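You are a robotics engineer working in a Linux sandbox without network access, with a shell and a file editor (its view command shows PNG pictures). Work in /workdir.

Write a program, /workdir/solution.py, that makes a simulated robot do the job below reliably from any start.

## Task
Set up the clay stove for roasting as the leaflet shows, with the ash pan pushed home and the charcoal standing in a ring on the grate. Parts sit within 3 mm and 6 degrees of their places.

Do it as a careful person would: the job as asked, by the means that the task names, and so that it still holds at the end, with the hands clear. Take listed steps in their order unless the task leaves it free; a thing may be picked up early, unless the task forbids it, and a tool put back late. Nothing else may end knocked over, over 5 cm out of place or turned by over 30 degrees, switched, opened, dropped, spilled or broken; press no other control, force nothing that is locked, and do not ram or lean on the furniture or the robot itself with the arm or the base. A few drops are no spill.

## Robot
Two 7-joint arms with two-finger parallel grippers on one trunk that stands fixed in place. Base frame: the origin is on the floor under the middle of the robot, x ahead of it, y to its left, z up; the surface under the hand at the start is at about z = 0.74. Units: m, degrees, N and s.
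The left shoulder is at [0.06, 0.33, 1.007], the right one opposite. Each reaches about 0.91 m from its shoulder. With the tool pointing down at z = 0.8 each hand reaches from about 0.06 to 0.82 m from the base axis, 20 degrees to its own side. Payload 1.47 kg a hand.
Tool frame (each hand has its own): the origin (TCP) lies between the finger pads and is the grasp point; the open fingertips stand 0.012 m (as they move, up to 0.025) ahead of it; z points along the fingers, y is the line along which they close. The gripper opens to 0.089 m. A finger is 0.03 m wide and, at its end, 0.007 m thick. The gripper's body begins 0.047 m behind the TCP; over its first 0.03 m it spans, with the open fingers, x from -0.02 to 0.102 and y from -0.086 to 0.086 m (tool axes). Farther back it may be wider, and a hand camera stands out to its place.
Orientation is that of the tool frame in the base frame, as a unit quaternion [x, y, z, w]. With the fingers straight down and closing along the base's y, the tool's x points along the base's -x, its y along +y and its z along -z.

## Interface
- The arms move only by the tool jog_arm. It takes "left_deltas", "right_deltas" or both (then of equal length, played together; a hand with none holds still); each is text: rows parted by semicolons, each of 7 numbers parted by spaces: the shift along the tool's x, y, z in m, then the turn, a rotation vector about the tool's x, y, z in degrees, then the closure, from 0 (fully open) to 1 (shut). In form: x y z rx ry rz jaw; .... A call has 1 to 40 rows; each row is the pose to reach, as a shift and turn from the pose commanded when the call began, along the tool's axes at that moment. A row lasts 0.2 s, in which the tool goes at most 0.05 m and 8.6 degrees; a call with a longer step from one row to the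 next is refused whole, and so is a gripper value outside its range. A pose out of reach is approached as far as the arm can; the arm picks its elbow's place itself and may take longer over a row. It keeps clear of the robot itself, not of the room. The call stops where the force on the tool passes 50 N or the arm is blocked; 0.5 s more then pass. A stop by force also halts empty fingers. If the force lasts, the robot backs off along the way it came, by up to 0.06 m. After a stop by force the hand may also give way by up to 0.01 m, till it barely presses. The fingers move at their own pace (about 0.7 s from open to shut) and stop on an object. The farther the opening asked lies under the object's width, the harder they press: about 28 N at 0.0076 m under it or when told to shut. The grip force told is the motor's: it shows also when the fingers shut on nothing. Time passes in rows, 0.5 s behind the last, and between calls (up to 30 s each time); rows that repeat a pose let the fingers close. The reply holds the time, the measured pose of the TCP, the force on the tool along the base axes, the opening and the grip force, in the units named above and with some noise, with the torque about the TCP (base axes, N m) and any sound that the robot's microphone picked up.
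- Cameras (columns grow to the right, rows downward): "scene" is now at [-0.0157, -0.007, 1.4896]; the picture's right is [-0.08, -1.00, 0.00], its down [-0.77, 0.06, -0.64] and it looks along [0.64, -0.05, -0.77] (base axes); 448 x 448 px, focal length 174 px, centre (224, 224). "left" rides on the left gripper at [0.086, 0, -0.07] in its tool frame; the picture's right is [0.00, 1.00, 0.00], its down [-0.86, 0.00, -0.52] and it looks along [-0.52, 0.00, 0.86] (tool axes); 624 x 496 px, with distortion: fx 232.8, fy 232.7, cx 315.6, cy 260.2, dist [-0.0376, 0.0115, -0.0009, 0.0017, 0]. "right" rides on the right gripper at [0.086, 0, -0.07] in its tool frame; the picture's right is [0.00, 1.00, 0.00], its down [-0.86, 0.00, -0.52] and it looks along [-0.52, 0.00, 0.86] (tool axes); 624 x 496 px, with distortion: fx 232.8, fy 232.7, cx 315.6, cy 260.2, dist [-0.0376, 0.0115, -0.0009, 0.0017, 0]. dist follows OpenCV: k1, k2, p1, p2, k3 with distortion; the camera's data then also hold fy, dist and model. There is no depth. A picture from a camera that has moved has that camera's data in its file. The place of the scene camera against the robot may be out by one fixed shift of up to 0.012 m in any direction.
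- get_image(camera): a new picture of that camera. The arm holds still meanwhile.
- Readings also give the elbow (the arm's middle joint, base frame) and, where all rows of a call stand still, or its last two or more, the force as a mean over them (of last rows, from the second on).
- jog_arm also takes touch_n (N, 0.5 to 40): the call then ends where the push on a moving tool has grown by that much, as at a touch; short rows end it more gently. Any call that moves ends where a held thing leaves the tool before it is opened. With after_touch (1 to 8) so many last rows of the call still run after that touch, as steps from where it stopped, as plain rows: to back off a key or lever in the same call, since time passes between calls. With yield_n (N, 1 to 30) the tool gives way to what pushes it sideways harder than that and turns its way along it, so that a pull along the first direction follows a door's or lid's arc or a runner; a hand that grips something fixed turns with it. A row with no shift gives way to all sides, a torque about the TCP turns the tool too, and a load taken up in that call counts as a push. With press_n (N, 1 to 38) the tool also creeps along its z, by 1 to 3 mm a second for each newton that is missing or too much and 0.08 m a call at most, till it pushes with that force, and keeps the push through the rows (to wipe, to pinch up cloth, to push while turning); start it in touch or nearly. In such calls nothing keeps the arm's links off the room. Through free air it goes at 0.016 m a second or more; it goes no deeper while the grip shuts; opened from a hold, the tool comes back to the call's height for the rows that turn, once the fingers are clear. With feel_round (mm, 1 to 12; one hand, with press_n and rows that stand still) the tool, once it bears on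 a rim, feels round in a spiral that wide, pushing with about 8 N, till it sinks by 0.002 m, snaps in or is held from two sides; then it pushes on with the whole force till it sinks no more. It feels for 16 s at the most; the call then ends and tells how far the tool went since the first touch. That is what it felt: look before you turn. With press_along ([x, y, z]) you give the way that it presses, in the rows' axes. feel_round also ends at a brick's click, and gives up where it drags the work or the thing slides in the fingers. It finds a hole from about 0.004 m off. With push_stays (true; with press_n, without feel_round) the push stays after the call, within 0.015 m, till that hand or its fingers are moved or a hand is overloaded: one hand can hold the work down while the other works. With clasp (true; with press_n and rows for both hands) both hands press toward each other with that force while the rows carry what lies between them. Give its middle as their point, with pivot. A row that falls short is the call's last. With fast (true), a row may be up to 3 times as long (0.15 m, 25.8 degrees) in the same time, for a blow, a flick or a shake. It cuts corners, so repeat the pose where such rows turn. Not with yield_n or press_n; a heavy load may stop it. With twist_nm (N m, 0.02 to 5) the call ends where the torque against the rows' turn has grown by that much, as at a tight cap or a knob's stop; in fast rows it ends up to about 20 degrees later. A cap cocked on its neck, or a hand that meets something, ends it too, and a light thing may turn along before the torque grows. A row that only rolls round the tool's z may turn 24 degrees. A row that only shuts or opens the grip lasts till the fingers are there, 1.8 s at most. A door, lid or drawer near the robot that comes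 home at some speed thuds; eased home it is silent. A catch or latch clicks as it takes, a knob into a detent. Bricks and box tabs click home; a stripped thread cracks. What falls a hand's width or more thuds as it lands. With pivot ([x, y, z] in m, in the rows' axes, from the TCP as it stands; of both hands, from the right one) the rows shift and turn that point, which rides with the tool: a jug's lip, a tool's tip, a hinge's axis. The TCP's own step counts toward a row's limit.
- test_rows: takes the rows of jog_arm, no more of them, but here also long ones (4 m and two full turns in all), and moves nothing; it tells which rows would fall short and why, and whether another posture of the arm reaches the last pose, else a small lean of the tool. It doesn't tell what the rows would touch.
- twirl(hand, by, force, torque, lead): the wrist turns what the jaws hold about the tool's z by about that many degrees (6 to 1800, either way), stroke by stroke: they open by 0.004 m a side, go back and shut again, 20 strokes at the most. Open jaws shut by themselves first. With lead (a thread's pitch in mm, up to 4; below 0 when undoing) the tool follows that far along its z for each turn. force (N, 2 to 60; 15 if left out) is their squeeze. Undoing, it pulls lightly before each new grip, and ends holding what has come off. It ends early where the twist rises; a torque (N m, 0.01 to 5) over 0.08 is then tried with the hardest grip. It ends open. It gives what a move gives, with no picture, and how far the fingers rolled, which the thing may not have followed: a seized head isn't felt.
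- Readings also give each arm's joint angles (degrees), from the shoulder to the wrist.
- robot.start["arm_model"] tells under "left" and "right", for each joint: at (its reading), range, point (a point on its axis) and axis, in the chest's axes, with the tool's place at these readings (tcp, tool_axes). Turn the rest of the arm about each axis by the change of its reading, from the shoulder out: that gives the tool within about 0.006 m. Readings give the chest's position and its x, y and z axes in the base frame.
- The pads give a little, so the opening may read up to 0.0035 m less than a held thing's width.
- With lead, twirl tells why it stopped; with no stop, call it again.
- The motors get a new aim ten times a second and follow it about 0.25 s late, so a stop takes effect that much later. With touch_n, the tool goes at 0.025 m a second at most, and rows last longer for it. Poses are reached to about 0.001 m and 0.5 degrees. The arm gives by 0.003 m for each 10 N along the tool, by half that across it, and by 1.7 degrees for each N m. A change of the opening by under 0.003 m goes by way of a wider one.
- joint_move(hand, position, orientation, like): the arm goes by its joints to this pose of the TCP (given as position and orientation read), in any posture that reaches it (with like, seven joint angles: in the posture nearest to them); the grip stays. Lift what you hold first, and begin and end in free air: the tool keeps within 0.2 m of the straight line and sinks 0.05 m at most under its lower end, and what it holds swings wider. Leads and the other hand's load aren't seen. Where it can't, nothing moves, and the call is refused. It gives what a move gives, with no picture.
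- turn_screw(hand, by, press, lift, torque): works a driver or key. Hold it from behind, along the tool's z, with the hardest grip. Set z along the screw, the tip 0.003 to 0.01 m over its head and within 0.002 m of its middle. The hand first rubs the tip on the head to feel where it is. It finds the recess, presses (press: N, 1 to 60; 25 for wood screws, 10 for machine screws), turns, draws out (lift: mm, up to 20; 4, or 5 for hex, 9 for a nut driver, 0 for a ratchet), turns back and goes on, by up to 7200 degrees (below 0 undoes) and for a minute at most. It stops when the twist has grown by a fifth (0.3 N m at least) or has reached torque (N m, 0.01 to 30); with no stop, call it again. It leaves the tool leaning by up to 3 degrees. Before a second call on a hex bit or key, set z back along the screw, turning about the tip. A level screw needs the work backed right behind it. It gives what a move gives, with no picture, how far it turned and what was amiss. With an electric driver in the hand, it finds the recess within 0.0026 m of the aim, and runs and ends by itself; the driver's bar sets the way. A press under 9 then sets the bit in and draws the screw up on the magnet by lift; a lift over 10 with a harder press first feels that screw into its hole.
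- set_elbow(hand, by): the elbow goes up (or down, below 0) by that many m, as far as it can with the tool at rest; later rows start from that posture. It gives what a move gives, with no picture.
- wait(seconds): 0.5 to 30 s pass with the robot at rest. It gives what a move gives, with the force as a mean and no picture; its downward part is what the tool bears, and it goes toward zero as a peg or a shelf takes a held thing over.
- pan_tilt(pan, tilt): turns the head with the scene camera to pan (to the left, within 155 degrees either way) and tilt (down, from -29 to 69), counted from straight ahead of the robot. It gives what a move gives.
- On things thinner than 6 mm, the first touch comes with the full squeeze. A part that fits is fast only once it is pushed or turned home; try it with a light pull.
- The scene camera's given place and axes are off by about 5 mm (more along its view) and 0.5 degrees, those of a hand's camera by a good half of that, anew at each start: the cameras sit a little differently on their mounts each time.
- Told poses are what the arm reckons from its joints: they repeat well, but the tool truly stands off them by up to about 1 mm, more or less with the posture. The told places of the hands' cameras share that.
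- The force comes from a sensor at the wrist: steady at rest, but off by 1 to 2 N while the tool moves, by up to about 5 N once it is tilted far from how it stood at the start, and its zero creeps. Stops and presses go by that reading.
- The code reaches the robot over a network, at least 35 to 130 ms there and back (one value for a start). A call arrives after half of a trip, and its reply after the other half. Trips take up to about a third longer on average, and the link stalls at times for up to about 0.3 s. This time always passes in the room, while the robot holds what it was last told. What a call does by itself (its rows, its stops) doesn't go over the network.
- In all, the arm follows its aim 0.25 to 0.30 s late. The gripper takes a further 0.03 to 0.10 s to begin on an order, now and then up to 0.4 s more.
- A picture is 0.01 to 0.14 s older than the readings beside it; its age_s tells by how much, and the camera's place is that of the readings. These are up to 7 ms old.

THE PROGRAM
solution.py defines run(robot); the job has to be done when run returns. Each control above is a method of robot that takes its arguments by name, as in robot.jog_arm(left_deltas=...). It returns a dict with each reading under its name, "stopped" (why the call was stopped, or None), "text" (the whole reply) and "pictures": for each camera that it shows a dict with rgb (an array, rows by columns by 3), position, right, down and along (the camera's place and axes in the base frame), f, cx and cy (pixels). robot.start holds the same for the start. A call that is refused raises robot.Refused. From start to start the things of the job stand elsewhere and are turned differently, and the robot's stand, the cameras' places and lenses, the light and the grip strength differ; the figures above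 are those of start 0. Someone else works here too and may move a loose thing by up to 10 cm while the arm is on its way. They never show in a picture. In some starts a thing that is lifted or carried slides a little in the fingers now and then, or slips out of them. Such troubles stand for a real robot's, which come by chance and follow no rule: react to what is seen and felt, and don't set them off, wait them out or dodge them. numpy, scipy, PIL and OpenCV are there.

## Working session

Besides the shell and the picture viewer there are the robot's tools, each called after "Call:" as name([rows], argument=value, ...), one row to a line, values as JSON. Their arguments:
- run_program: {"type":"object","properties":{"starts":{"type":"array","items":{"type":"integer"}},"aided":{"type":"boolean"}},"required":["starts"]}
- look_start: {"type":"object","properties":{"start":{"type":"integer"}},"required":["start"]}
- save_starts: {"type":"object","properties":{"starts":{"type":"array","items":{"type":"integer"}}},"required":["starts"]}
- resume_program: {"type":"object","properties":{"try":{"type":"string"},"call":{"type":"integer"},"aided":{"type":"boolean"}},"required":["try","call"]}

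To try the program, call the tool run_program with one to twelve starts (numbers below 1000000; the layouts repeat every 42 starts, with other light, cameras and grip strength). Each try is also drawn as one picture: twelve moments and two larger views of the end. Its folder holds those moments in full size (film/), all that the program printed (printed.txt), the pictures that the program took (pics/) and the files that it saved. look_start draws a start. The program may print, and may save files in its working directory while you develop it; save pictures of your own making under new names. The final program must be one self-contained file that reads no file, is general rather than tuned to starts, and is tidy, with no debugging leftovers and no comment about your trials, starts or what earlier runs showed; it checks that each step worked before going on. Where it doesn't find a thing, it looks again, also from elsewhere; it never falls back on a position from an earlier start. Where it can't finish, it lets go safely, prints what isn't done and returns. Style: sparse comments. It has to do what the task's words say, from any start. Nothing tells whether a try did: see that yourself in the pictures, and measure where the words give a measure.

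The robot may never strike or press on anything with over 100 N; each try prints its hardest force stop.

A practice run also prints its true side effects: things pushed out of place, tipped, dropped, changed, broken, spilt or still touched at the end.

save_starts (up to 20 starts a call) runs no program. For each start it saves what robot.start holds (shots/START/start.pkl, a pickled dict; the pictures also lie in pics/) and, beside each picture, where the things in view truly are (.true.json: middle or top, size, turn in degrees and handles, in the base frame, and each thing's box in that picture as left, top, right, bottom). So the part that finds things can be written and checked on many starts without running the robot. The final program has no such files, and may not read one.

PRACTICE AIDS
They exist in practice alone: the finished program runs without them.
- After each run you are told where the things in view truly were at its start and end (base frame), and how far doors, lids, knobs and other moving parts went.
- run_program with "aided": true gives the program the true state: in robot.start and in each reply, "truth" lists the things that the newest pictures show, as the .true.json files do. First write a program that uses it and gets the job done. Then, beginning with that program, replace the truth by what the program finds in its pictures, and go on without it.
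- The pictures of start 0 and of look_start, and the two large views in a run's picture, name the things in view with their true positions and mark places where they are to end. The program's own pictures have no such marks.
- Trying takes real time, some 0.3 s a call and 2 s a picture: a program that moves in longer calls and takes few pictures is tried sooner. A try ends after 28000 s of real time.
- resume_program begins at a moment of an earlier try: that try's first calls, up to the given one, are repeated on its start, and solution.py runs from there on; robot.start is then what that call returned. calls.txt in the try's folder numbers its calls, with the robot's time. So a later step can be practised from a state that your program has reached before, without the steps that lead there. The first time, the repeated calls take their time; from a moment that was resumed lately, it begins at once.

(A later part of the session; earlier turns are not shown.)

Call:
run_program(starts=[1,2,3,6,7,8,9,10,11,12,13,14], aided=true)

```text
start 1: the program ran to its end; ended at 202 s after 200 calls; force stops 0; side effects: none; picture: runs/008_start1/film.png
truly, at the start (base frame, m): clay stove middle [0.739, -0.052, 0.821], turned -165.0 degrees; ash pan middle [0.691, 0.142, 0.758], turned -90.0 degrees; clay grate middle [0.71, 0.27, 0.762], turned -90.0 degrees; charcoal briquette middle [0.591, 0.247, 0.772], turned -140.0 degrees; charcoal briquette middle [0.475, 0.061, 0.767], turned 17.0 degrees; charcoal briquette middle [0.409, 0.366, 0.767], turned 123.0 degrees; charcoal briquette middle [0.544, 0.423, 0.767], turned 45.0 degrees; charcoal briquette middle [0.44, -0.106, 0.767], turned -155.0 degrees; charcoal briquette middle [0.398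, 0.072, 0.767], turned 121.0 degrees; pot rest middle [0.525, -0.202, 0.752], turned -175.0 degrees; pot rest middle [0.409, -0.18, 0.752], turned 40.0 degrees; pot rest middle [0.473, -0.609, 0.752], turned 178.0 degrees; round grill middle [0.64, -0.47, 0.759], turned -23.0 degrees; charcoal tray middle [0.622, 0.225, 0.747], turned -90.0 degrees
truly, at the end (base frame, m): clay stove middle [0.739, -0.052, 0.821], turned -165.0 degrees; ash pan middle [0.691, 0.142, 0.758], turned -90.0 degrees; clay grate middle [0.711, 0.27, 0.762], turned -90.0 degrees; charcoal briquette middle [0.534, 0.281, 0.761], turned -127.0 degrees; charcoal briquette middle [0.41, 0.111, 0.756], turned -146.0 degrees; charcoal briquette middle [0.409, 0.366, 0.767], turned 123.0 degrees; charcoal briquette middle [0.543, 0.424, 0.767], turned 45.0 degrees; charcoal briquette middle [0.439, -0.106, 0.767], turned -155.0 degrees; charcoal briquette middle [0.397, 0.064, 0.767], turned 105.0 degrees; pot rest middle [0.526, -0.202, 0.752], turned -176.0 degrees; pot rest middle [0.353, -0.191, 0.752], turned 43.0 degrees; pot rest middle [0.471, -0.608, 0.752], turned 180.0 degrees; round grill middle [0.64, -0.469, 0.759], turned -23.0 degrees; grill tray middle [0.606, -0.458, 0.747], turned -91.0 degrees; stove leaflet middle [0.895, -0.4, 0.873], turned -90.0 degrees
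yaw': -90.0, 'tilt': 1, 'foot_top_z': [0.945, 0.981]} 0.0179 None []
clay grate w 0.0179 ok [ 0.2 -0.1 27.5]
  SLIDE leg 1 2.7 charcoal briquette [ 0.  -0.  34.7] [-49.9 -42.7 228. ] {'name': 'charcoal briquette', 'centre': [0.534, 0.281, 0.761], 'size': [0.031, 0.036, 0.055], 'yaw': -127.0, 'tilt': 90, 'foot_top_z': [0.737, 0.784]} 0.0 None ['heard: thud']
, tilt: [-6.6, 49.1]
heard: thud
charcoal briquette w 0.0312 lost [-49.9 -42.7 228. ]
left go [0.475 0.061 0.99 ] err mm [  3.7  -0.8 -88.4] deg 0.93 stopped in row 3 (left hand): the held thing left the tool; the commanded pose is now the measured one [1.4, 0.0, 3.2] [22.4, 9.1, 10.7, 117.5, -2.0, 52.7, 21.3] 55.5
  SLIDE leg 1 2.2 charcoal briquette [ 0.3  0.  35.2] [-82.5  13.6 133.5] {'name': 'charcoal briquette', 'centre': [0.397, 0.064, 0.767], 'size': [0.031, 0.036, 0.055], 'yaw': 105.0, 'tilt': 0, 'foot_top_z': [0.74, 0.795]} 0.0 stopped in row 3 (left hand): the held thing left the tool; the commanded pose is now the measured one []
, tilt: [-6.6, 49.1]
stopped in row 3 (left hand): the held thing left the tool; the commanded pose is now the measured one
charcoal briquette w 0.0312 lost [-82.5  13.6 133.5]
charcoal briquette w 0.0312 ok [-1.  -0.7 35.4]
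charcoal briquette w 0.0312 ok [-0.2  0.3 34.5]
  SLIDE leg 1 2.5 charcoal briquette [-0.4 -0.  34.4] [-0.1  0.3 38.8] {'name': 'charcoal briquette', 'centre': [0.439, -0.105, 0.95], 'size': [0.031, 0.036, 0.055], 'yaw': -155.0, 'tilt': 0, 'foot_top_z': [0.922, 0.978]} 0.0312 None []
charcoal briquette w 0.0312 ok [-0.1  0.3 38.8]
MOVED at z 0.98 122.8 {'name': 'charcoal briquette', 'centre': [0.398, 0.072, 0.767], 'size': [0.031, 0.036, 0.055], 'yaw': 121.0, 'tilt': 0, 'foot_top_z': [0.74, 0.795]} {'name': 'charcoal briquette', 'centre': [0.397, 0.064, 0.767], 'size': [0.031, 0.036, 0.055], 'yaw': 105.0, 'tilt': 0, 'foot_top_z': [0.74, 0.795]}
  SLIDE leg 4 7.2 pot rest [-0.2  0.2 23.6] [ 0.4  0.1 26. ] {'name': 'pot rest', 'centre': [0.525, -0.202, 0.77], 'size': [0.025, 0.025, 0.024], 'yaw': -175.0, 'tilt': 2, 'foot_top_z': [0.757, 0.782]} 0.0236 None []
pot rest w 0.0236 ok [ 0.4  0.1 26. ]
  SLIDE leg 0 1.2 pot rest [-57.6   1.5  24.3] [-57.3   0.9  93. ] {'name': 'pot rest', 'centre': [0.353, -0.191, 0.752], 'size': [0.025, 0.025, 0.024], 'yaw': 43.0, 'tilt': 0, 'foot_top_z': [0.74, 0.764]} 0.0 None []
, tilt: [-6.6, 49.1]
pot rest w 0.0 lost [-57.3   0.9  93. ]
pot rest w 0.0236 ok [-1.4  0.5 26.7]
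round grill w 0.008 ok [ 0.3  0.1 19.7]

start 2: the program ran to its end; ended at 221 s after 227 calls; force stops 0; side effects: none; picture: runs/008_start2/film.png
truly, at the start (base frame, m): clay stove middle [0.655, -0.006, 0.821], turned -17.0 degrees; ash pan middle [0.848, -0.01, 0.753], turned 16.0 degrees; clay grate middle [0.719, 0.335, 0.762], turned -87.0 degrees; charcoal briquette middle [0.531, 0.168, 0.772], turned 79.0 degrees; charcoal briquette middle [0.614, 0.214, 0.772], turned -51.0 degrees; charcoal briquette middle [0.498, 0.472, 0.767], turned -82.0 degrees; charcoal briquette middle [0.413, 0.223, 0.767], turned 168.0 degrees; charcoal briquette middle [0.533, 0.235, 0.772], turned 48.0 degrees; charcoal briquette middle [0.471, 0.289, 0.767], turned -177.0 degrees; pot rest middle [0.491, -0.147, 0.752], turned -109.0 degrees; pot rest middle [0.522, -0.337, 0.757], turned 111.0 degrees; pot rest middle [0.659, -0.228, 0.752], turned -123.0 degrees; round grill middle [0.713, -0.371, 0.759], turned -88.0 degrees; grill tray middle [0.668, -0.372, 0.747], turned -88.0 degrees
truly, at the end (base frame, m): clay stove middle [0.655, -0.006, 0.821], turned -17.0 degrees; ash pan middle [0.848, -0.01, 0.753], turned 16.0 degrees; clay grate middle [0.718, 0.333, 0.762], turned -87.0 degrees; charcoal briquette middle [0.53, 0.167, 0.772], turned 79.0 degrees; charcoal briquette middle [0.613, 0.212, 0.772], turned -51.0 degrees; charcoal briquette middle [0.497, 0.472, 0.767], turned -82.0 degrees; charcoal briquette middle [0.413, 0.223, 0.767], turned 168.0 degrees; charcoal briquette middle [0.533, 0.235, 0.772], turned 48.0 degrees; charcoal briquette middle [0.471, 0.288, 0.767], turned -177.0 degrees; pot rest middle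 [0.491, -0.147, 0.752], turned -109.0 degrees; pot rest middle [0.579, -0.334, 0.757], turned 102.0 degrees; pot rest middle [0.659, -0.229, 0.752], turned -120.0 degrees; round grill middle [0.712, -0.369, 0.759], turned -88.0 degrees; grill tray middle [0.668, -0.371, 0.747], turned -88.0 degrees; stove leaflet middle [0.949, -0.359, 0.873], turned -89.0 degrees
clay grate w 0.0182 ok [-0.6  0.2 23. ]
charcoal briquette w 0.0314 ok [-0.4  0.7 36. ]
charcoal briquette w 0.0314 ok [-0.8  0.7 36.3]
charcoal briquette w 0.0314 ok [-0.7  1.1 35. ]
charcoal briquette w 0.0314 ok [-0.2  0.1 34.6]
charcoal briquette w 0.0314 ok [-0.1  0.1 35.4]
charcoal briquette w 0.0314 ok [ 0.7  0.9 35.2]
pot rest w 0.0238 ok [ 0.2  0.1 24.1]
  SLIDE leg 0 1.8 pot rest [54.2 18.2 23.6] [53.6 18.7 93.4] {'name': 'pot rest', 'centre': [0.579, -0.335, 0.757], 'size': [0.025, 0.025, 0.024], 'yaw': 102.0, 'tilt': 0, 'foot_top_z': [0.745, 0.769]} 0.0 None []
, tilt: [4.2, 48.6]
pot rest w 0.0 lost [53.6 18.7 93.4]
  SLIDE leg 1 2.5 pot rest [-0.1 -0.5 27.2] [-0.1  0.5 25.9] {'name': 'pot rest', 'centre': [0.659, -0.229, 0.964], 'size': [0.025, 0.025, 0.024], 'yaw': -121.0, 'tilt': 2, 'foot_top_z': [0.951, 0.977]} 0.0231 None []
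  SLIDE leg 4 8.1 pot rest [-0.1  0.5 25.9] [-0.7 -0.5 26.8] {'name': 'pot rest', 'centre': [0.659, -0.228, 0.771], 'size': [0.025, 0.025, 0.024], 'yaw': -121.0, 'tilt': 2, 'foot_top_z': [0.758, 0.783]} 0.0231 None []
pot rest w 0.0231 ok [-0.7 -0.5 26.8]
  SLIDE leg 4 8.1 round grill [-1.4 -0.5 19.7] [-1.8  0.  22.7] {'name': 'round grill', 'centre': [0.713, -0.369, 0.776], 'size': [0.196, 0.196, 0.028], 'yaw': -88.0, 'tilt': 0, 'foot_top_z': [0.762, 0.791]} 0.0079 None []
round grill w 0.0079 ok [-1.8  0.  22.7]

start 3: the program ran to its end; ended at 238 s after 212 calls; force stops 0; side effects: none; picture: runs/008_start3/film.png
truly, at the start (base frame, m): clay stove middle [0.651, -0.039, 0.821], turned 91.0 degrees; ash pan middle [0.678, 0.141, 0.758], turned -90.0 degrees; clay grate middle [0.697, 0.269, 0.762], turned -90.0 degrees; charcoal briquette middle [0.503, 0.441, 0.767], turned -95.0 degrees; charcoal briquette middle [0.67, 0.439, 0.767], turned -139.0 degrees; charcoal briquette middle [0.501, 0.051, 0.767], turned 126.0 degrees; charcoal briquette middle [0.548, 0.27, 0.772], turned 93.0 degrees; charcoal briquette middle [0.548, 0.184, 0.772], turned -40.0 degrees; charcoal briquette middle [0.462, -0.069, 0.767], turned -104.0 degrees; pot rest middle [0.681, -0.257, 0.752], turned -151.0 degrees; pot rest middle [0.556, -0.256, 0.752], turned -28.0 degrees; pot rest middle [0.606, -0.605, 0.752], turned 25.0 degrees; round grill middle [0.667, -0.425, 0.759], turned -90.0 degrees; charcoal tray middle [0.609, 0.224, 0.747], turned -90.0 degrees; grill tray middle [0.622, -0.425, 0.747], turned -90.0 degrees
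truly, at the end (base frame, m): clay stove middle [0.651, -0.039, 0.821], turned 91.0 degrees; ash pan middle [0.678, 0.141, 0.758], turned -90.0 degrees; clay grate middle [0.697, 0.269, 0.762], turned -90.0 degrees; charcoal briquette middle [0.503, 0.441, 0.767], turned -95.0 degrees; charcoal briquette middle [0.669, 0.439, 0.767], turned -139.0 degrees; charcoal briquette middle [0.501, 0.051, 0.767], turned 126.0 degrees; charcoal briquette middle [0.547, 0.27, 0.772], turned 93.0 degrees; charcoal briquette middle [0.549, 0.184, 0.772], turned -40.0 degrees; charcoal briquette middle [0.461, -0.069, 0.767], turned -104.0 degrees; pot rest middle [0.681, -0.256, 0.752], turned -150.0 degrees; pot rest middle [0.557, -0.256, 0.752], turned -28.0 degrees; pot rest middle [0.606, -0.604, 0.752], turned 25.0 degrees; round grill middle [0.666, -0.424, 0.759], turned -90.0 degrees; grill tray middle [0.622, -0.425, 0.747], turned -90.0 degrees; stove leaflet middle [0.899, -0.407, 0.873], turned -91.0 degrees
clay grate w 0.018 ok [ 0.1  0.1 22.9]
charcoal briquette w 0.0312 ok [-0.1 -0.2 35.1]
  SLIDE leg 4 6.9 charcoal briquette [ 0.3 -0.3 34.6] [-1.1 -0.3 38.9] {'name': 'charcoal briquette', 'centre': [0.67, 0.438, 0.786], 'size': [0.031, 0.036, 0.055], 'yaw': -139.0, 'tilt': 0, 'foot_top_z': [0.759, 0.814]} 0.0312 None []
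charcoal briquette w 0.0312 ok [-1.1 -0.3 38.9]
  SLIDE leg 4 8.2 charcoal briquette [-0.1 -0.3 35.1] [-1.4  0.1 37.4] {'name': 'charcoal briquette', 'centre': [0.547, 0.27, 0.792], 'size': [0.031, 0.036, 0.055], 'yaw': 93.0, 'tilt': 0, 'foot_top_z': [0.765, 0.82]} 0.0312 None []
charcoal briquette w 0.0312 ok [-1.4  0.1 37.4]
charcoal briquette w 0.0312 ok [ 0.4 -0.4 35.4]
charcoal briquette w 0.0312 ok [ 1.2 -0.3 35.7]
  SLIDE leg 4 9.5 pot rest [-0.1 -0.7 23.8] [-1.1  0.1 25.6] {'name': 'pot rest', 'centre': [0.681, -0.256, 0.772], 'size': [0.025, 0.025, 0.024], 'yaw': -150.0, 'tilt': 0, 'foot_top_z': [0.76, 0.784]} 0.0235 None []
pot rest w 0.0235 ok [-1.1  0.1 25.6]
pot rest w 0.0235 ok [ 0.2 -0.1 24.4]
pot rest w 0.0235 ok [-0.1 -1.  23.9]
round grill w 0.0079 ok [ 0.   0.3 19.8]

start 6: the program ran to its end; ended at 159 s after 160 calls; force stops 0; side effects: none; picture: runs/008_start6/film.png
truly, at the start (base frame, m): clay stove middle [0.651, -0.057, 0.821], turned 5.0 degrees; ash pan middle [0.776, 0.159, 0.753], turned -104.0 degrees; clay grate middle [0.652, 0.354, 0.762], turned 116.0 degrees; charcoal briquette middle [0.329, 0.341, 0.767], turned -115.0 degrees; charcoal briquette middle [0.342, 0.242, 0.767], turned 110.0 degrees; charcoal briquette middle [0.471, 0.16, 0.767], turned 17.0 degrees; charcoal briquette middle [0.473, 0.534, 0.767], turned 91.0 degrees; charcoal briquette middle [0.613, 0.111, 0.767], turned 19.0 degrees; charcoal briquette middle [0.545, 0.162, 0.767], turned 46.0 degrees; pot rest middle [0.354, -0.16, 0.752], turned 40.0 degrees; pot rest middle [0.396, -0.211, 0.752], turned 37.0 degrees; pot rest middle [0.505, -0.138, 0.752], turned 157.0 degrees; round grill middle [0.667, -0.325, 0.759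], turned -90.0 degrees; charcoal tray middle [0.622, 0.326, 0.747], turned -90.0 degrees
truly, at the end (base frame, m): clay stove middle [0.651, -0.057, 0.821], turned 5.0 degrees; ash pan middle [0.776, 0.159, 0.753], turned -104.0 degrees; clay grate middle [0.655, 0.357, 0.762], turned 117.0 degrees; charcoal briquette middle [0.329, 0.341, 0.767], turned -115.0 degrees; charcoal briquette middle [0.305, 0.201, 0.756], turned 137.0 degrees; charcoal briquette middle [0.471, 0.159, 0.767], turned 17.0 degrees; charcoal briquette middle [0.473, 0.534, 0.767], turned 91.0 degrees; charcoal briquette middle [0.613, 0.111, 0.767], turned 19.0 degrees; charcoal briquette middle [0.544, 0.162, 0.767], turned 47.0 degrees; pot rest middle [0.354, -0.159, 0.752], turned 41.0 degrees; pot rest middle [0.395, -0.211, 0.752], turned 32.0 degrees; pot rest middle [0.505, -0.138, 0.752], turned 157.0 degrees; round grill middle [0.668, -0.325, 0.759], turned -90.0 degrees; grill tray middle [0.622, -0.325, 0.747], turned -90.0 degrees; stove leaflet middle [0.895, -0.3, 0.873], turned -90.0 degrees
left go [0.652 0.354 0.99 ] err mm [  2.8   0.  -54.4] deg 1.27 stopped in row 3 (left hand): the held thing left the tool; the commanded pose is now the measured one [-0.4, -0.1, 4.4] [-1.8, 24.9, -0.6, 89.4, 0.2, 64.5, 23.4] 15.5
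  SLIDE leg 1 2.3 clay grate [ 0.3  0.6 22.7] [ -2.2  -3.8 173.6] {'name': 'clay grate', 'centre': [0.655, 0.357, 0.762], 'size': [0.128, 0.128, 0.034], 'yaw': 117.0, 'tilt': 0, 'foot_top_z': [0.745, 0.779]} 0.0 stopped in row 3 (left hand): the held thing left the tool; the commanded pose is now the measured one []
, tilt: [6.7, 46.1]
stopped in row 3 (left hand): the held thing left the tool; the commanded pose is now the measured one
clay grate w 0.018 lost [ -2.2  -3.8 173.6]
left go [0.342 0.242 0.99 ] err mm [  3.4  -0.9 -49. ] deg 1.28 stopped in row 3 (left hand): the held thing left the tool; the commanded pose is now the measured one [-0.3, 0.0, 3.8] [16.9, -34.0, 0.4, 152.2, 0.2, 60.6, -22.9] 28.4
  SLIDE leg 1 2.3 charcoal briquette [-0.8 -0.1 34.6] [ -8.7  58.8 184.2] {'name': 'charcoal briquette', 'centre': [0.305, 0.201, 0.756], 'size': [0.031, 0.036, 0.055], 'yaw': 137.0, 'tilt': 90, 'foot_top_z': [0.732, 0.779]} 0.0 stopped in row 3 (left hand): the held thing left the tool; the commanded pose is now the measured one []
, tilt: [6.7, 46.1]
stopped in row 3 (left hand): the held thing left the tool; the commanded pose is now the measured one
charcoal briquette w 0.0313 lost [ -8.7  58.8 184.2]
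charcoal briquette w 0.0313 ok [ 0.8  0.6 35.2]
charcoal briquette w 0.0313 ok [ 0.1 -0.1 34.7]
charcoal briquette w 0.0313 ok [-0.2 -0.2 35.5]
pot rest w 0.0235 ok [-0.2  0.  24.3]
pot rest w 0.0235 ok [-0.5  0.2 23.1]
round grill w 0.0082 ok [-0.3 -0.5 20. ]

start 7: the program ran to its end; ended at 174 s after 165 calls; force stops 0; side effects: none; picture: runs/008_start7/film.png
truly, at the start (base frame, m): clay stove middle [0.629, 0.021, 0.821], turned 1.0 degrees; ash pan middle [0.735, 0.227, 0.758], turned -83.0 degrees; clay grate middle [0.738, 0.356, 0.762], turned -83.0 degrees; charcoal briquette middle [0.629, 0.357, 0.772], turned 25.0 degrees; charcoal briquette middle [0.456, -0.007, 0.767], turned 148.0 degrees; charcoal briquette middle [0.556, 0.51, 0.767], turned -150.0 degrees; charcoal briquette middle [0.359, 0.165, 0.767], turned -147.0 degrees; charcoal briquette middle [0.337, 0.264, 0.767], turned 179.0 degrees; charcoal briquette middle [0.398, 0.089, 0.767], turned -86.0 degrees; pot rest middle [0.388, -0.07, 0.752], turned 148.0 degrees; pot rest middle [0.741, -0.139, 0.752], turned -174.0 degrees; pot rest middle [0.533, -0.159, 0.752], turned 81.0 degrees; round grill middle [0.655, -0.317, 0.759], turned -90.0 degrees; grill tray middle [0.622, -0.325, 0.747], turned -90.0 degrees; charcoal tray middle [0.656, 0.301, 0.747], turned -83.0 degrees
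truly, at the end (base frame, m): clay stove middle [0.629, 0.021, 0.821], turned 1.0 degrees; ash pan middle [0.735, 0.227, 0.758], turned -83.0 degrees; clay grate middle [0.738, 0.356, 0.762], turned -83.0 degrees; charcoal briquette middle [0.63, 0.357, 0.772], turned 25.0 degrees; charcoal briquette middle [0.456, -0.007, 0.767], turned 148.0 degrees; charcoal briquette middle [0.557, 0.509, 0.767], turned -151.0 degrees; charcoal briquette middle [0.36, 0.164, 0.767], turned -147.0 degrees; charcoal briquette middle [0.337, 0.265, 0.767], turned 179.0 degrees; charcoal briquette middle [0.399, 0.089, 0.767], turned -86.0 degrees; pot rest middle [0.387, -0.071, 0.752], turned 149.0 degrees; pot rest middle [0.741, -0.139, 0.752], turned -174.0 degrees; pot rest middle [0.533, -0.159, 0.752], turned 81.0 degrees; round grill middle [0.666, -0.318, 0.759], turned -88.0 degrees; grill tray middle [0.622, -0.325, 0.747], turned -90.0 degrees; stove leaflet middle [0.895, -0.3, 0.873], turned -90.0 degrees
charcoal briquette w 0.0313 ok [ 1.1 -0.1 34.8]
  SLIDE leg 1 2.5 charcoal briquette [ 0.7  0.3 35.2] [ 2.2  0.1 32.9] {'name': 'charcoal briquette', 'centre': [0.558, 0.51, 0.957], 'size': [0.031, 0.036, 0.055], 'yaw': -151.0, 'tilt': 0, 'foot_top_z': [0.929, 0.984]} 0.0313 None []
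  SLIDE leg 4 6.9 charcoal briquette [ 2.2  0.1 32.9] [ 1.2 -0.  34.9] {'name': 'charcoal briquette', 'centre': [0.557, 0.509, 0.788], 'size': [0.031, 0.036, 0.055], 'yaw': -150.0, 'tilt': 1, 'foot_top_z': [0.76, 0.816]} 0.0313 None []
charcoal briquette w 0.0313 ok [ 1.2 -0.  34.9]
charcoal briquette w 0.0313 ok [ 0.2  0.2 34.9]
charcoal briquette w 0.0313 ok [-0.1 -0.5 35.3]
charcoal briquette w 0.0313 ok [ 0.1 -0.3 35.1]
pot rest w 0.024 ok [-0.3 -0.3 25.5]
pot rest w 0.024 ok [ 0.8  0.6 23.9]
  SLIDE leg 1 2.8 round grill [ 0.1 -0.1 19.9] [ -0.6  10.1 231.3] {'name': 'round grill', 'centre': [0.666, -0.318, 0.759], 'size': [0.196, 0.196, 0.028], 'yaw': -88.0, 'tilt': 0, 'foot_top_z': [0.745, 0.773]} 0.0 None ['heard: thud']
, tilt: [5.4, 53.0]
heard: thud
round grill w 0.0081 lost [ -0.6  10.1 231.3]

start 8: the program ran to its end; ended at 150 s after 149 calls; force stops 0; side effects: none; picture: runs/008_start8/film.png
truly, at the start (base frame, m): clay stove middle [0.547, 0.044, 0.821], turned -58.0 degrees; ash pan middle [0.876, 0.127, 0.753], turned -59.0 degrees; clay grate middle [0.774, 0.349, 0.762], turned 39.0 degrees; charcoal briquette middle [0.439, 0.282, 0.767], turned 121.0 degrees; charcoal briquette middle [0.43, 0.385, 0.767], turned -127.0 degrees; charcoal briquette middle [0.609, 0.442, 0.772], turned -166.0 degrees; charcoal briquette middle [0.551, 0.42, 0.772], turned 122.0 degrees; charcoal briquette middle [0.747, 0.152, 0.767], turned 172.0 degrees; charcoal briquette middle [0.564, 0.225, 0.767], turned 58.0 degrees; pot rest middle [0.65, -0.457, 0.752], turned 7.0 degrees; pot rest middle [0.74, -0.102, 0.752], turned 127.0 degrees; pot rest middle [0.414, -0.182, 0.752], turned -70.0 degrees; round grill middle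 [0.696, -0.258, 0.759], turned 2.0 degrees
truly, at the end (base frame, m): clay stove middle [0.547, 0.044, 0.821], turned -58.0 degrees; ash pan middle [0.876, 0.127, 0.753], turned -59.0 degrees; clay grate middle [0.774, 0.349, 0.762], turned 39.0 degrees; charcoal briquette middle [0.439, 0.283, 0.767], turned 121.0 degrees; charcoal briquette middle [0.43, 0.385, 0.767], turned -127.0 degrees; charcoal briquette middle [0.608, 0.443, 0.772], turned -166.0 degrees; charcoal briquette middle [0.551, 0.42, 0.772], turned 122.0 degrees; charcoal briquette middle [0.747, 0.152, 0.767], turned 172.0 degrees; charcoal briquette middle [0.564, 0.225, 0.767], turned 58.0 degrees; pot rest middle [0.652, -0.458, 0.752], turned 7.0 degrees; pot rest middle [0.74, -0.102, 0.752], turned 127.0 degrees; pot rest middle [0.415, -0.182, 0.752], turned -70.0 degrees; round grill middle [0.697, -0.257, 0.759], turned 2.0 degrees; grill tray middle [0.672, -0.275, 0.747], turned -90.0 degrees; stove leaflet middle [0.945, -0.25, 0.873], turned -90.0 degrees
charcoal briquette w 0.0313 ok [-0.1  0.1 35.5]
charcoal briquette w 0.0313 ok [ 0.3  0.3 35.8]
charcoal briquette w 0.0313 ok [-0.7 -0.9 35. ]
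charcoal briquette w 0.0313 ok [-0.1  0.2 35.1]
pot rest w 0.0235 ok [ 0.6 -0.2 23.6]
pot rest w 0.0241 ok [ 0.   0.  24.2]
round grill w 0.0082 ok [-0.2 -0.6 19.3]

start 9: the program ran to its end; ended at 249 s after 233 calls; force stops 0; side effects: none; picture: runs/008_start9/film.png
truly, at the start (base frame, m): clay stove middle [0.709, 0.044, 0.821], turned 100.0 degrees; ash pan middle [0.691, 0.242, 0.758], turned -90.0 degrees; clay grate middle [0.622, 0.355, 0.762], turned -85.0 degrees; charcoal briquette middle [0.612, 0.489, 0.767], turned 9.0 degrees; charcoal briquette middle [0.359, 0.31, 0.767], turned -175.0 degrees; charcoal briquette middle [0.503, 0.24, 0.772], turned -62.0 degrees; charcoal briquette middle [0.458, 0.162, 0.767], turned -78.0 degrees; charcoal briquette middle [0.55, 0.156, 0.767], turned 150.0 degrees; charcoal briquette middle [0.469, 0.097, 0.767], turned 107.0 degrees; pot rest middle [0.502, -0.16, 0.752], turned 34.0 degrees; pot rest middle [0.499, -0.354, 0.757], turned 136.0 degrees; pot rest middle [0.582, -0.164, 0.752], turned -79.0 degrees; round grill middle [0.636, -0.354, 0.759], turned -88.0 degrees; charcoal tray middle [0.622, 0.325, 0.747], turned -90.0 degrees
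truly, at the end (base frame, m): clay stove middle [0.709, 0.044, 0.821], turned 100.0 degrees; ash pan middle [0.691, 0.242, 0.758], turned -90.0 degrees; clay grate middle [0.622, 0.354, 0.762], turned -85.0 degrees; charcoal briquette middle [0.613, 0.488, 0.767], turned 9.0 degrees; charcoal briquette middle [0.358, 0.31, 0.767], turned -175.0 degrees; charcoal briquette middle [0.502, 0.239, 0.772], turned -62.0 degrees; charcoal briquette middle [0.458, 0.162, 0.767], turned -78.0 degrees; charcoal briquette middle [0.551, 0.157, 0.767], turned 150.0 degrees; charcoal briquette middle [0.468, 0.097, 0.767], turned 107.0 degrees; pot rest middle [0.502, -0.16, 0.752], turned 35.0 degrees; pot rest middle [0.5, -0.354, 0.757], turned 136.0 degrees; pot rest middle [0.583, -0.163, 0.752], turned -79.0 degrees; round grill middle [0.635, -0.354, 0.759], turned -87.0 degrees; grill tray middle [0.591, -0.355, 0.747], turned -88.0 degrees; stove leaflet middle [0.889, -0.336, 0.873], turned -91.0 degrees
clay grate w 0.018 ok [ 0.5  0.3 22.5]
charcoal briquette w 0.0313 ok [ 0.4 -0.  34.6]
charcoal briquette w 0.0313 ok [-0.6  0.5 36. ]
charcoal briquette w 0.0313 ok [-0.3  0.2 34.6]
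charcoal briquette w 0.0313 ok [-0.   0.2 35.2]
  SLIDE leg 4 6.9 charcoal briquette [ 0.5  0.6 34.6] [-0.7  0.2 36.6] {'name': 'charcoal briquette', 'centre': [0.55, 0.157, 0.787], 'size': [0.031, 0.036, 0.055], 'yaw': 150.0, 'tilt': 0, 'foot_top_z': [0.76, 0.815]} 0.0313 None []
charcoal briquette w 0.0313 ok [-0.7  0.2 36.6]
charcoal briquette w 0.0313 ok [-0.   0.8 35. ]
pot rest w 0.0235 ok [ 0.1 -0.5 24.1]
pot rest w 0.0235 ok [ 0.5  0.  23.5]
pot rest w 0.0241 ok [ 0.7 -0.5 24. ]
round grill w 0.0082 ok [-0.2  0.2 19.4]

start 10: the program ran to its end; ended at 179 s after 170 calls; force stops 0; side effects: none; picture: runs/008_start10/film.png
truly, at the start (base frame, m): clay stove middle [0.5, 0.05, 0.821], turned -7.0 degrees; ash pan middle [0.708, 0.271, 0.758], turned -94.0 degrees; clay grate middle [0.71, 0.407, 0.762], turned 31.0 degrees; charcoal briquette middle [0.588, 0.576, 0.767], turned 69.0 degrees; charcoal briquette middle [0.561, 0.453, 0.772], turned -36.0 degrees; charcoal briquette middle [0.411, 0.277, 0.767], turned 89.0 degrees; charcoal briquette middle [0.508, 0.358, 0.772], turned 96.0 degrees; charcoal briquette middle [0.33, 0.297, 0.767], turned -114.0 degrees; charcoal briquette middle [0.403, 0.422, 0.767], turned 15.0 degrees; pot rest middle [0.341, 0.021, 0.752], turned 14.0 degrees; pot rest middle [0.374, -0.143, 0.752], turned -105.0 degrees; round grill middle [0.582, -0.299, 0.759], turned -20.0 degrees; charcoal tray middle [0.646, 0.359, 0.747], turned -94.0 degrees
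truly, at the end (base frame, m): clay stove middle [0.5, 0.05, 0.821], turned -7.0 degrees; ash pan middle [0.708, 0.271, 0.758], turned -94.0 degrees; clay grate middle [0.711, 0.406, 0.762], turned 31.0 degrees; charcoal briquette middle [0.588, 0.576, 0.767], turned 69.0 degrees; charcoal briquette middle [0.56, 0.453, 0.772], turned -36.0 degrees; charcoal briquette middle [0.411, 0.277, 0.767], turned 89.0 degrees; charcoal briquette middle [0.508, 0.358, 0.772], turned 96.0 degrees; charcoal briquette middle [0.33, 0.297, 0.767], turned -114.0 degrees; charcoal briquette middle [0.401, 0.421, 0.767], turned 15.0 degrees; pot rest middle [0.341, 0.021, 0.752], turned 14.0 degrees; pot rest middle [0.656, -0.008, 0.752], turned -80.0 degrees; pot rest middle [0.374, -0.143, 0.752], turned -105.0 degrees; round grill middle [0.582, -0.299, 0.759], turned -20.0 degrees; grill tray middle [0.622, -0.275, 0.747], turned -90.0 degrees; stove leaflet middle [0.901, -0.242, 0.873], turned -90.0 degrees
clay grate w 0.0176 ok [-0.4  0.1 22.3]
charcoal briquette w 0.0312 ok [-0.1  0.3 35.3]
  SLIDE leg 1 2.5 charcoal briquette [-0.5  0.1 36.4] [-0.4 -0.  34.5] {'name': 'charcoal briquette', 'centre': [0.56, 0.453, 0.955], 'size': [0.031, 0.036, 0.055], 'yaw': -35.0, 'tilt': 0, 'foot_top_z': [0.927, 0.982]} 0.0312 None []
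  SLIDE leg 4 6.9 charcoal briquette [-0.4 -0.  34.5] [-1.4  0.3 37.3] {'name': 'charcoal briquette', 'centre': [0.56, 0.452, 0.793], 'size': [0.031, 0.036, 0.055], 'yaw': -36.0, 'tilt': 0, 'foot_top_z': [0.765, 0.82]} 0.0312 None []
charcoal briquette w 0.0312 ok [-1.4  0.3 37.3]
charcoal briquette w 0.0312 ok [ 0.1  0.3 34.9]
  SLIDE leg 1 2.5 charcoal briquette [-0.4 -0.3 35.8] [-0.3 -0.2 39.8] {'name': 'charcoal briquette', 'centre': [0.508, 0.358, 0.95], 'size': [0.031, 0.036, 0.055], 'yaw': 96.0, 'tilt': 0, 'foot_top_z': [0.923, 0.978]} 0.0312 None []
charcoal briquette w 0.0312 ok [-0.3 -0.2 39.8]
charcoal briquette w 0.0312 ok [-0.8 -0.5 35.2]
pot rest w 0.0237 ok [ 0.1 -0.1 24.3]
round grill w 0.008 ok [-0.2 -0.6 20.2]

start 11: the program ran to its end; ended at 208 s after 212 calls; force stops 0; side effects: none; picture: runs/008_start11/film.png
truly, at the start (base frame, m): clay stove middle [0.647, 0.065, 0.821], turned 23.0 degrees; ash pan middle [0.713, 0.365, 0.758], turned -95.0 degrees; clay grate middle [0.742, 0.491, 0.762], turned -95.0 degrees; charcoal briquette middle [0.584, 0.439, 0.772], turned 37.0 degrees; charcoal briquette middle [0.583, 0.362, 0.772], turned -16.0 degrees; charcoal briquette middle [0.419, 0.607, 0.767], turned -100.0 degrees; charcoal briquette middle [0.573, 0.263, 0.767], turned 178.0 degrees; charcoal briquette middle [0.44, 0.231, 0.767], turned 112.0 degrees; charcoal briquette middle [0.42, -0.026, 0.767], turned 34.0 degrees; pot rest middle [0.572, -0.377, 0.752], turned 163.0 degrees; pot rest middle [0.378, -0.113, 0.752], turned 163.0 degrees; pot rest middle [0.524, -0.43, 0.752], turned -34.0 degrees; round grill middle [0.68, -0.212, 0.759], turned -179.0 degrees
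truly, at the end (base frame, m): clay stove middle [0.647, 0.065, 0.821], turned 23.0 degrees; ash pan middle [0.713, 0.365, 0.758], turned -95.0 degrees; clay grate middle [0.742, 0.491, 0.762], turned -95.0 degrees; charcoal briquette middle [0.585, 0.439, 0.772], turned 37.0 degrees; charcoal briquette middle [0.583, 0.362, 0.772], turned -16.0 degrees; charcoal briquette middle [0.419, 0.607, 0.767], turned -100.0 degrees; charcoal briquette middle [0.573, 0.263, 0.767], turned 177.0 degrees; charcoal briquette middle [0.441, 0.23, 0.767], turned 112.0 degrees; charcoal briquette middle [0.42, -0.027, 0.767], turned 34.0 degrees; pot rest middle [0.57, -0.376, 0.752], turned 161.0 degrees; pot rest middle [0.379, -0.112, 0.752], turned 162.0 degrees; pot rest middle [0.524, -0.429, 0.752], turned -34.0 degrees; round grill middle [0.679, -0.211, 0.759], turned -179.0 degrees; grill tray middle [0.623, -0.228, 0.747], turned -89.0 degrees; stove leaflet middle [0.895, -0.2, 0.873], turned -90.0 degrees
charcoal briquette w 0.0314 ok [ 0.2  0.5 35. ]
charcoal briquette w 0.0314 ok [ 1.1 -0.  34.8]
charcoal briquette w 0.0314 ok [-0.9  0.1 34.7]
charcoal briquette w 0.0314 ok [-0.2  0.  34.5]
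charcoal briquette w 0.0314 ok [ 1.6  0.4 34.6]
charcoal briquette w 0.0314 ok [ 0.2  0.5 35.3]
pot rest w 0.0238 ok [-1.8 -0.4 26.9]
pot rest w 0.0238 ok [-0.  -0.7 23.9]
pot rest w 0.0238 ok [ 0.2 -1.  23.8]
round grill w 0.0079 ok [ 0.4 -0.5 19.4]

start 12: the program ran to its end; ended at 247 s after 233 calls; force stops 0; side effects: none; picture: runs/008_start12/film.png
truly, at the start (base frame, m): clay stove middle [0.627, -0.1, 0.821], turned -90.0 degrees; ash pan middle [0.624, 0.053, 0.753], turned -98.0 degrees; clay grate middle [0.711, 0.234, 0.762], turned 73.0 degrees; charcoal briquette middle [0.578, 0.286, 0.772], turned 77.0 degrees; charcoal briquette middle [0.433, -0.1, 0.767], turned 94.0 degrees; charcoal briquette middle [0.413, 0.049, 0.767], turned -106.0 degrees; charcoal briquette middle [0.357, 0.23, 0.767], turned -36.0 degrees; charcoal briquette middle [0.625, 0.437, 0.767], turned 42.0 degrees; charcoal briquette middle [0.389, -0.158, 0.767], turned 64.0 degrees; pot rest middle [0.445, -0.536, 0.757], turned -11.0 degrees; pot rest middle [0.495, -0.542, 0.757], turned 160.0 degrees; pot rest middle [0.507, -0.262, 0.752], turned -28.0 degrees; round grill middle [0.669, -0.415, 0.759], turned 89.0 degrees
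truly, at the end (base frame, m): clay stove middle [0.627, -0.1, 0.821], turned -90.0 degrees; ash pan middle [0.624, 0.053, 0.753], turned -98.0 degrees; clay grate middle [0.711, 0.235, 0.762], turned 73.0 degrees; charcoal briquette middle [0.579, 0.286, 0.772], turned 77.0 degrees; charcoal briquette middle [0.434, -0.099, 0.767], turned 95.0 degrees; charcoal briquette middle [0.413, 0.05, 0.767], turned -106.0 degrees; charcoal briquette middle [0.358, 0.231, 0.767], turned -36.0 degrees; charcoal briquette middle [0.624, 0.437, 0.767], turned 42.0 degrees; charcoal briquette middle [0.389, -0.159, 0.767], turned 64.0 degrees; pot rest middle [0.445, -0.537, 0.757], turned -10.0 degrees; pot rest middle [0.495, -0.543, 0.757], turned 160.0 degrees; pot rest middle [0.506, -0.263, 0.752], turned -28.0 degrees; round grill middle [0.669, -0.415, 0.759], turned 89.0 degrees; grill tray middle [0.607, -0.438, 0.747], turned -95.0 degrees; stove leaflet middle [0.895, -0.4, 0.873], turned -90.0 degrees
clay grate w 0.0179 ok [-0.1 -0.5 23.4]
charcoal briquette w 0.0312 ok [-0.4 -0.8 35.2]
charcoal briquette w 0.0312 ok [-0.2 -0.3 35.2]
charcoal briquette w 0.0312 ok [-0.1 -1.  35.2]
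charcoal briquette w 0.0312 ok [-0.2 -0.1 34.9]
charcoal briquette w 0.0312 ok [ 0.3 -0.7 35.2]
charcoal briquette w 0.0312 ok [ 0.9 -0.8 35.2]
pot rest w 0.0236 ok [ 0.1 -0.  24.1]
pot rest w 0.0236 ok [ 0.5 -0.1 23.6]
pot rest w 0.0236 ok [-0.3  0.5 23.4]
round grill w 0.008 ok [ 0.1  0.8 19.5]

start 13: the program ran to its end; ended at 109 s after 109 calls; force stops 0; side effects: none; picture: runs/008_start13/film.png
truly, at the start (base frame, m): clay stove middle [0.567, -0.053, 0.821], turned -180.0 degrees; ash pan middle [0.8, -0.009, 0.753], turned 104.0 degrees; clay grate middle [0.738, 0.317, 0.762], turned 180.0 degrees; charcoal briquette middle [0.577, 0.283, 0.772], turned -133.0 degrees; charcoal briquette middle [0.844, 0.465, 0.767], turned -66.0 degrees; charcoal briquette middle [0.802, 0.092, 0.767], turned 28.0 degrees; charcoal briquette middle [0.567, 0.373, 0.772], turned -52.0 degrees; charcoal briquette middle [0.459, 0.122, 0.767], turned 78.0 degrees; charcoal briquette middle [0.602, 0.096, 0.767], turned -31.0 degrees; pot rest middle [0.67, -0.183, 0.752], turned -81.0 degrees; pot rest middle [0.555, -0.394, 0.757], turned 87.0 degrees; pot rest middle [0.45, -0.329, 0.752], turned 41.0 degrees; round grill middle [0.701, -0.367, 0.759], turned -92.0 degrees
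truly, at the end (base frame, m): clay stove middle [0.567, -0.053, 0.821], turned -180.0 degrees; ash pan middle [0.8, -0.009, 0.753], turned 104.0 degrees; clay grate middle [0.738, 0.317, 0.762], turned 180.0 degrees; charcoal briquette middle [0.589, 0.201, 0.772], turned -145.0 degrees; charcoal briquette middle [0.844, 0.465, 0.767], turned -66.0 degrees; charcoal briquette middle [0.802, 0.092, 0.767], turned 28.0 degrees; charcoal briquette middle [0.566, 0.373, 0.772], turned -52.0 degrees; charcoal briquette middle [0.459, 0.122, 0.767], turned 78.0 degrees; charcoal briquette middle [0.602, 0.096, 0.767], turned -31.0 degrees; pot rest middle [0.67, -0.183, 0.752], turned -81.0 degrees; pot rest middle [0.556, -0.394, 0.757], turned 87.0 degrees; pot rest middle [0.45, -0.328, 0.752], turned 41.0 degrees; round grill middle [0.704, -0.366, 0.759], turned -92.0 degrees; grill tray middle [0.656, -0.365, 0.747], turned -92.0 degrees; stove leaflet middle [0.945, -0.35, 0.873], turned -90.0 degrees
MOVED at z 0.85 9.3 {'name': 'charcoal briquette', 'centre': [0.577, 0.283, 0.772], 'size': [0.031, 0.036, 0.055], 'yaw': -133.0, 'tilt': 0, 'foot_top_z': [0.745, 0.8]} {'name': 'charcoal briquette', 'centre': [0.586, 0.224, 0.772], 'size': [0.031, 0.036, 0.055], 'yaw': -144.0, 'tilt': 0, 'foot_top_z': [0.745, 0.8]}
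charcoal briquette w 0.0313 ok [ 0.1  0.6 35.1]
charcoal briquette w 0.0313 ok [ 0.2 -0.4 35.5]
pot rest w 0.0239 ok [ 0.3 -0.5 24.4]
pot rest w 0.0235 ok [ 1.   0.  23.5]
  SLIDE leg 0 1.0 round grill [-0.6 -0.3 19.4] [-0.6 -2.5 91. ] {'name': 'round grill', 'centre': [0.704, -0.366, 0.759], 'size': [0.196, 0.196, 0.028], 'yaw': -92.0, 'tilt': 0, 'foot_top_z': [0.745, 0.773]} 0.0 None []
, tilt: [-2.3, 49.7]
round grill w 0.008 lost [-0.6 -2.5 91. ]

start 14: the program ran to its end; ended at 218 s after 207 calls; force stops 0; side effects: none; picture: runs/008_start14/film.png
truly, at the start (base frame, m): clay stove middle [0.569, -0.02, 0.821], turned -54.0 degrees; ash pan middle [0.691, 0.192, 0.758], turned -90.0 degrees; clay grate middle [0.707, 0.339, 0.762], turned -150.0 degrees; charcoal briquette middle [0.319, 0.222, 0.767], turned -38.0 degrees; charcoal briquette middle [0.573, 0.353, 0.772], turned -41.0 degrees; charcoal briquette middle [0.608, 0.462, 0.767], turned 6.0 degrees; charcoal briquette middle [0.496, 0.182, 0.772], turned 68.0 degrees; charcoal briquette middle [0.518, 0.252, 0.772], turned -106.0 degrees; pot rest middle [0.681, -0.508, 0.757], turned -136.0 degrees; pot rest middle [0.403, -0.356, 0.752], turned 109.0 degrees; pot rest middle [0.537, -0.235, 0.757], turned -139.0 degrees; round grill middle [0.644, -0.355, 0.759], turned 88.0 degrees; grill tray middle [0.622, -0.375, 0.747], turned 0.0 degrees
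truly, at the end (base frame, m): clay stove middle [0.569, -0.02, 0.821], turned -54.0 degrees; ash pan middle [0.691, 0.192, 0.758], turned -90.0 degrees; clay grate middle [0.707, 0.338, 0.762], turned -149.0 degrees; charcoal briquette middle [0.319, 0.222, 0.767], turned -38.0 degrees; charcoal briquette middle [0.574, 0.353, 0.772], turned -40.0 degrees; charcoal briquette middle [0.609, 0.462, 0.767], turned 6.0 degrees; charcoal briquette middle [0.495, 0.182, 0.772], turned 68.0 degrees; charcoal briquette middle [0.517, 0.252, 0.772], turned -106.0 degrees; charcoal briquette middle [0.75, -0.012, 0.767], turned -11.0 degrees; pot rest middle [0.681, -0.508, 0.757], turned -136.0 degrees; pot rest middle [0.402, -0.356, 0.752], turned 109.0 degrees; pot rest middle [0.536, -0.235, 0.757], turned -139.0 degrees; round grill middle [0.649, -0.355, 0.759], turned 88.0 degrees; grill tray middle [0.622, -0.375, 0.747], turned 0.0 degrees; stove leaflet middle [0.886, -0.333, 0.873], turned -88.0 degrees
clay grate w 0.0175 ok [-0.6 -0.5 22.7]
charcoal briquette w 0.0312 ok [ 0.1 -0.1 34.8]
  SLIDE leg 4 6.8 charcoal briquette [ 0.5  0.1 35.4] [ 0.4  0.5 37.2] {'name': 'charcoal briquette', 'centre': [0.574, 0.353, 0.792], 'size': [0.031, 0.036, 0.055], 'yaw': -41.0, 'tilt': 1, 'foot_top_z': [0.765, 0.82]} 0.0312 None []
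charcoal briquette w 0.0312 ok [ 0.4  0.5 37.2]
charcoal briquette w 0.0312 ok [ 0.5  0.3 36.3]
charcoal briquette w 0.0312 ok [-0.3 -0.4 34.9]
charcoal briquette w 0.0312 ok [-0.1 -0.  34.8]
pot rest w 0.0237 ok [-0.1 -0.6 24.5]
pot rest w 0.0241 ok [-0.1 -0.1 23.6]
pot rest w 0.0237 ok [-0.2 -0.1 23.5]
right go [ 0.644 -0.355  0.99 ] err mm [0.  0.7 1.9] deg 0.41 stopped in row 4 (right hand): the held thing left the tool; the commanded pose is now the measured one [-0.1, 0.0, 0.4] [-0.6, 21.7, -2.2, 84.6, 0.8, 73.5, 88.7] 215.4
  SLIDE leg 1 3.3 round grill [-0.4 -0.  19.7] [  0.6  -4.4 232.9] {'name': 'round grill', 'centre': [0.649, -0.355, 0.759], 'size': [0.196, 0.196, 0.028], 'yaw': 88.0, 'tilt': 0, 'foot_top_z': [0.745, 0.773]} 0.0 stopped in row 4 (right hand): the held thing left the tool; the commanded pose is now the measured one ['heard: thud']
, tilt: [0.4, 50.2]
heard: thud
stopped in row 4 (right hand): the held thing left the tool; the commanded pose is now the measured one
round grill w 0.0081 lost [  0.6  -4.4 232.9]
```

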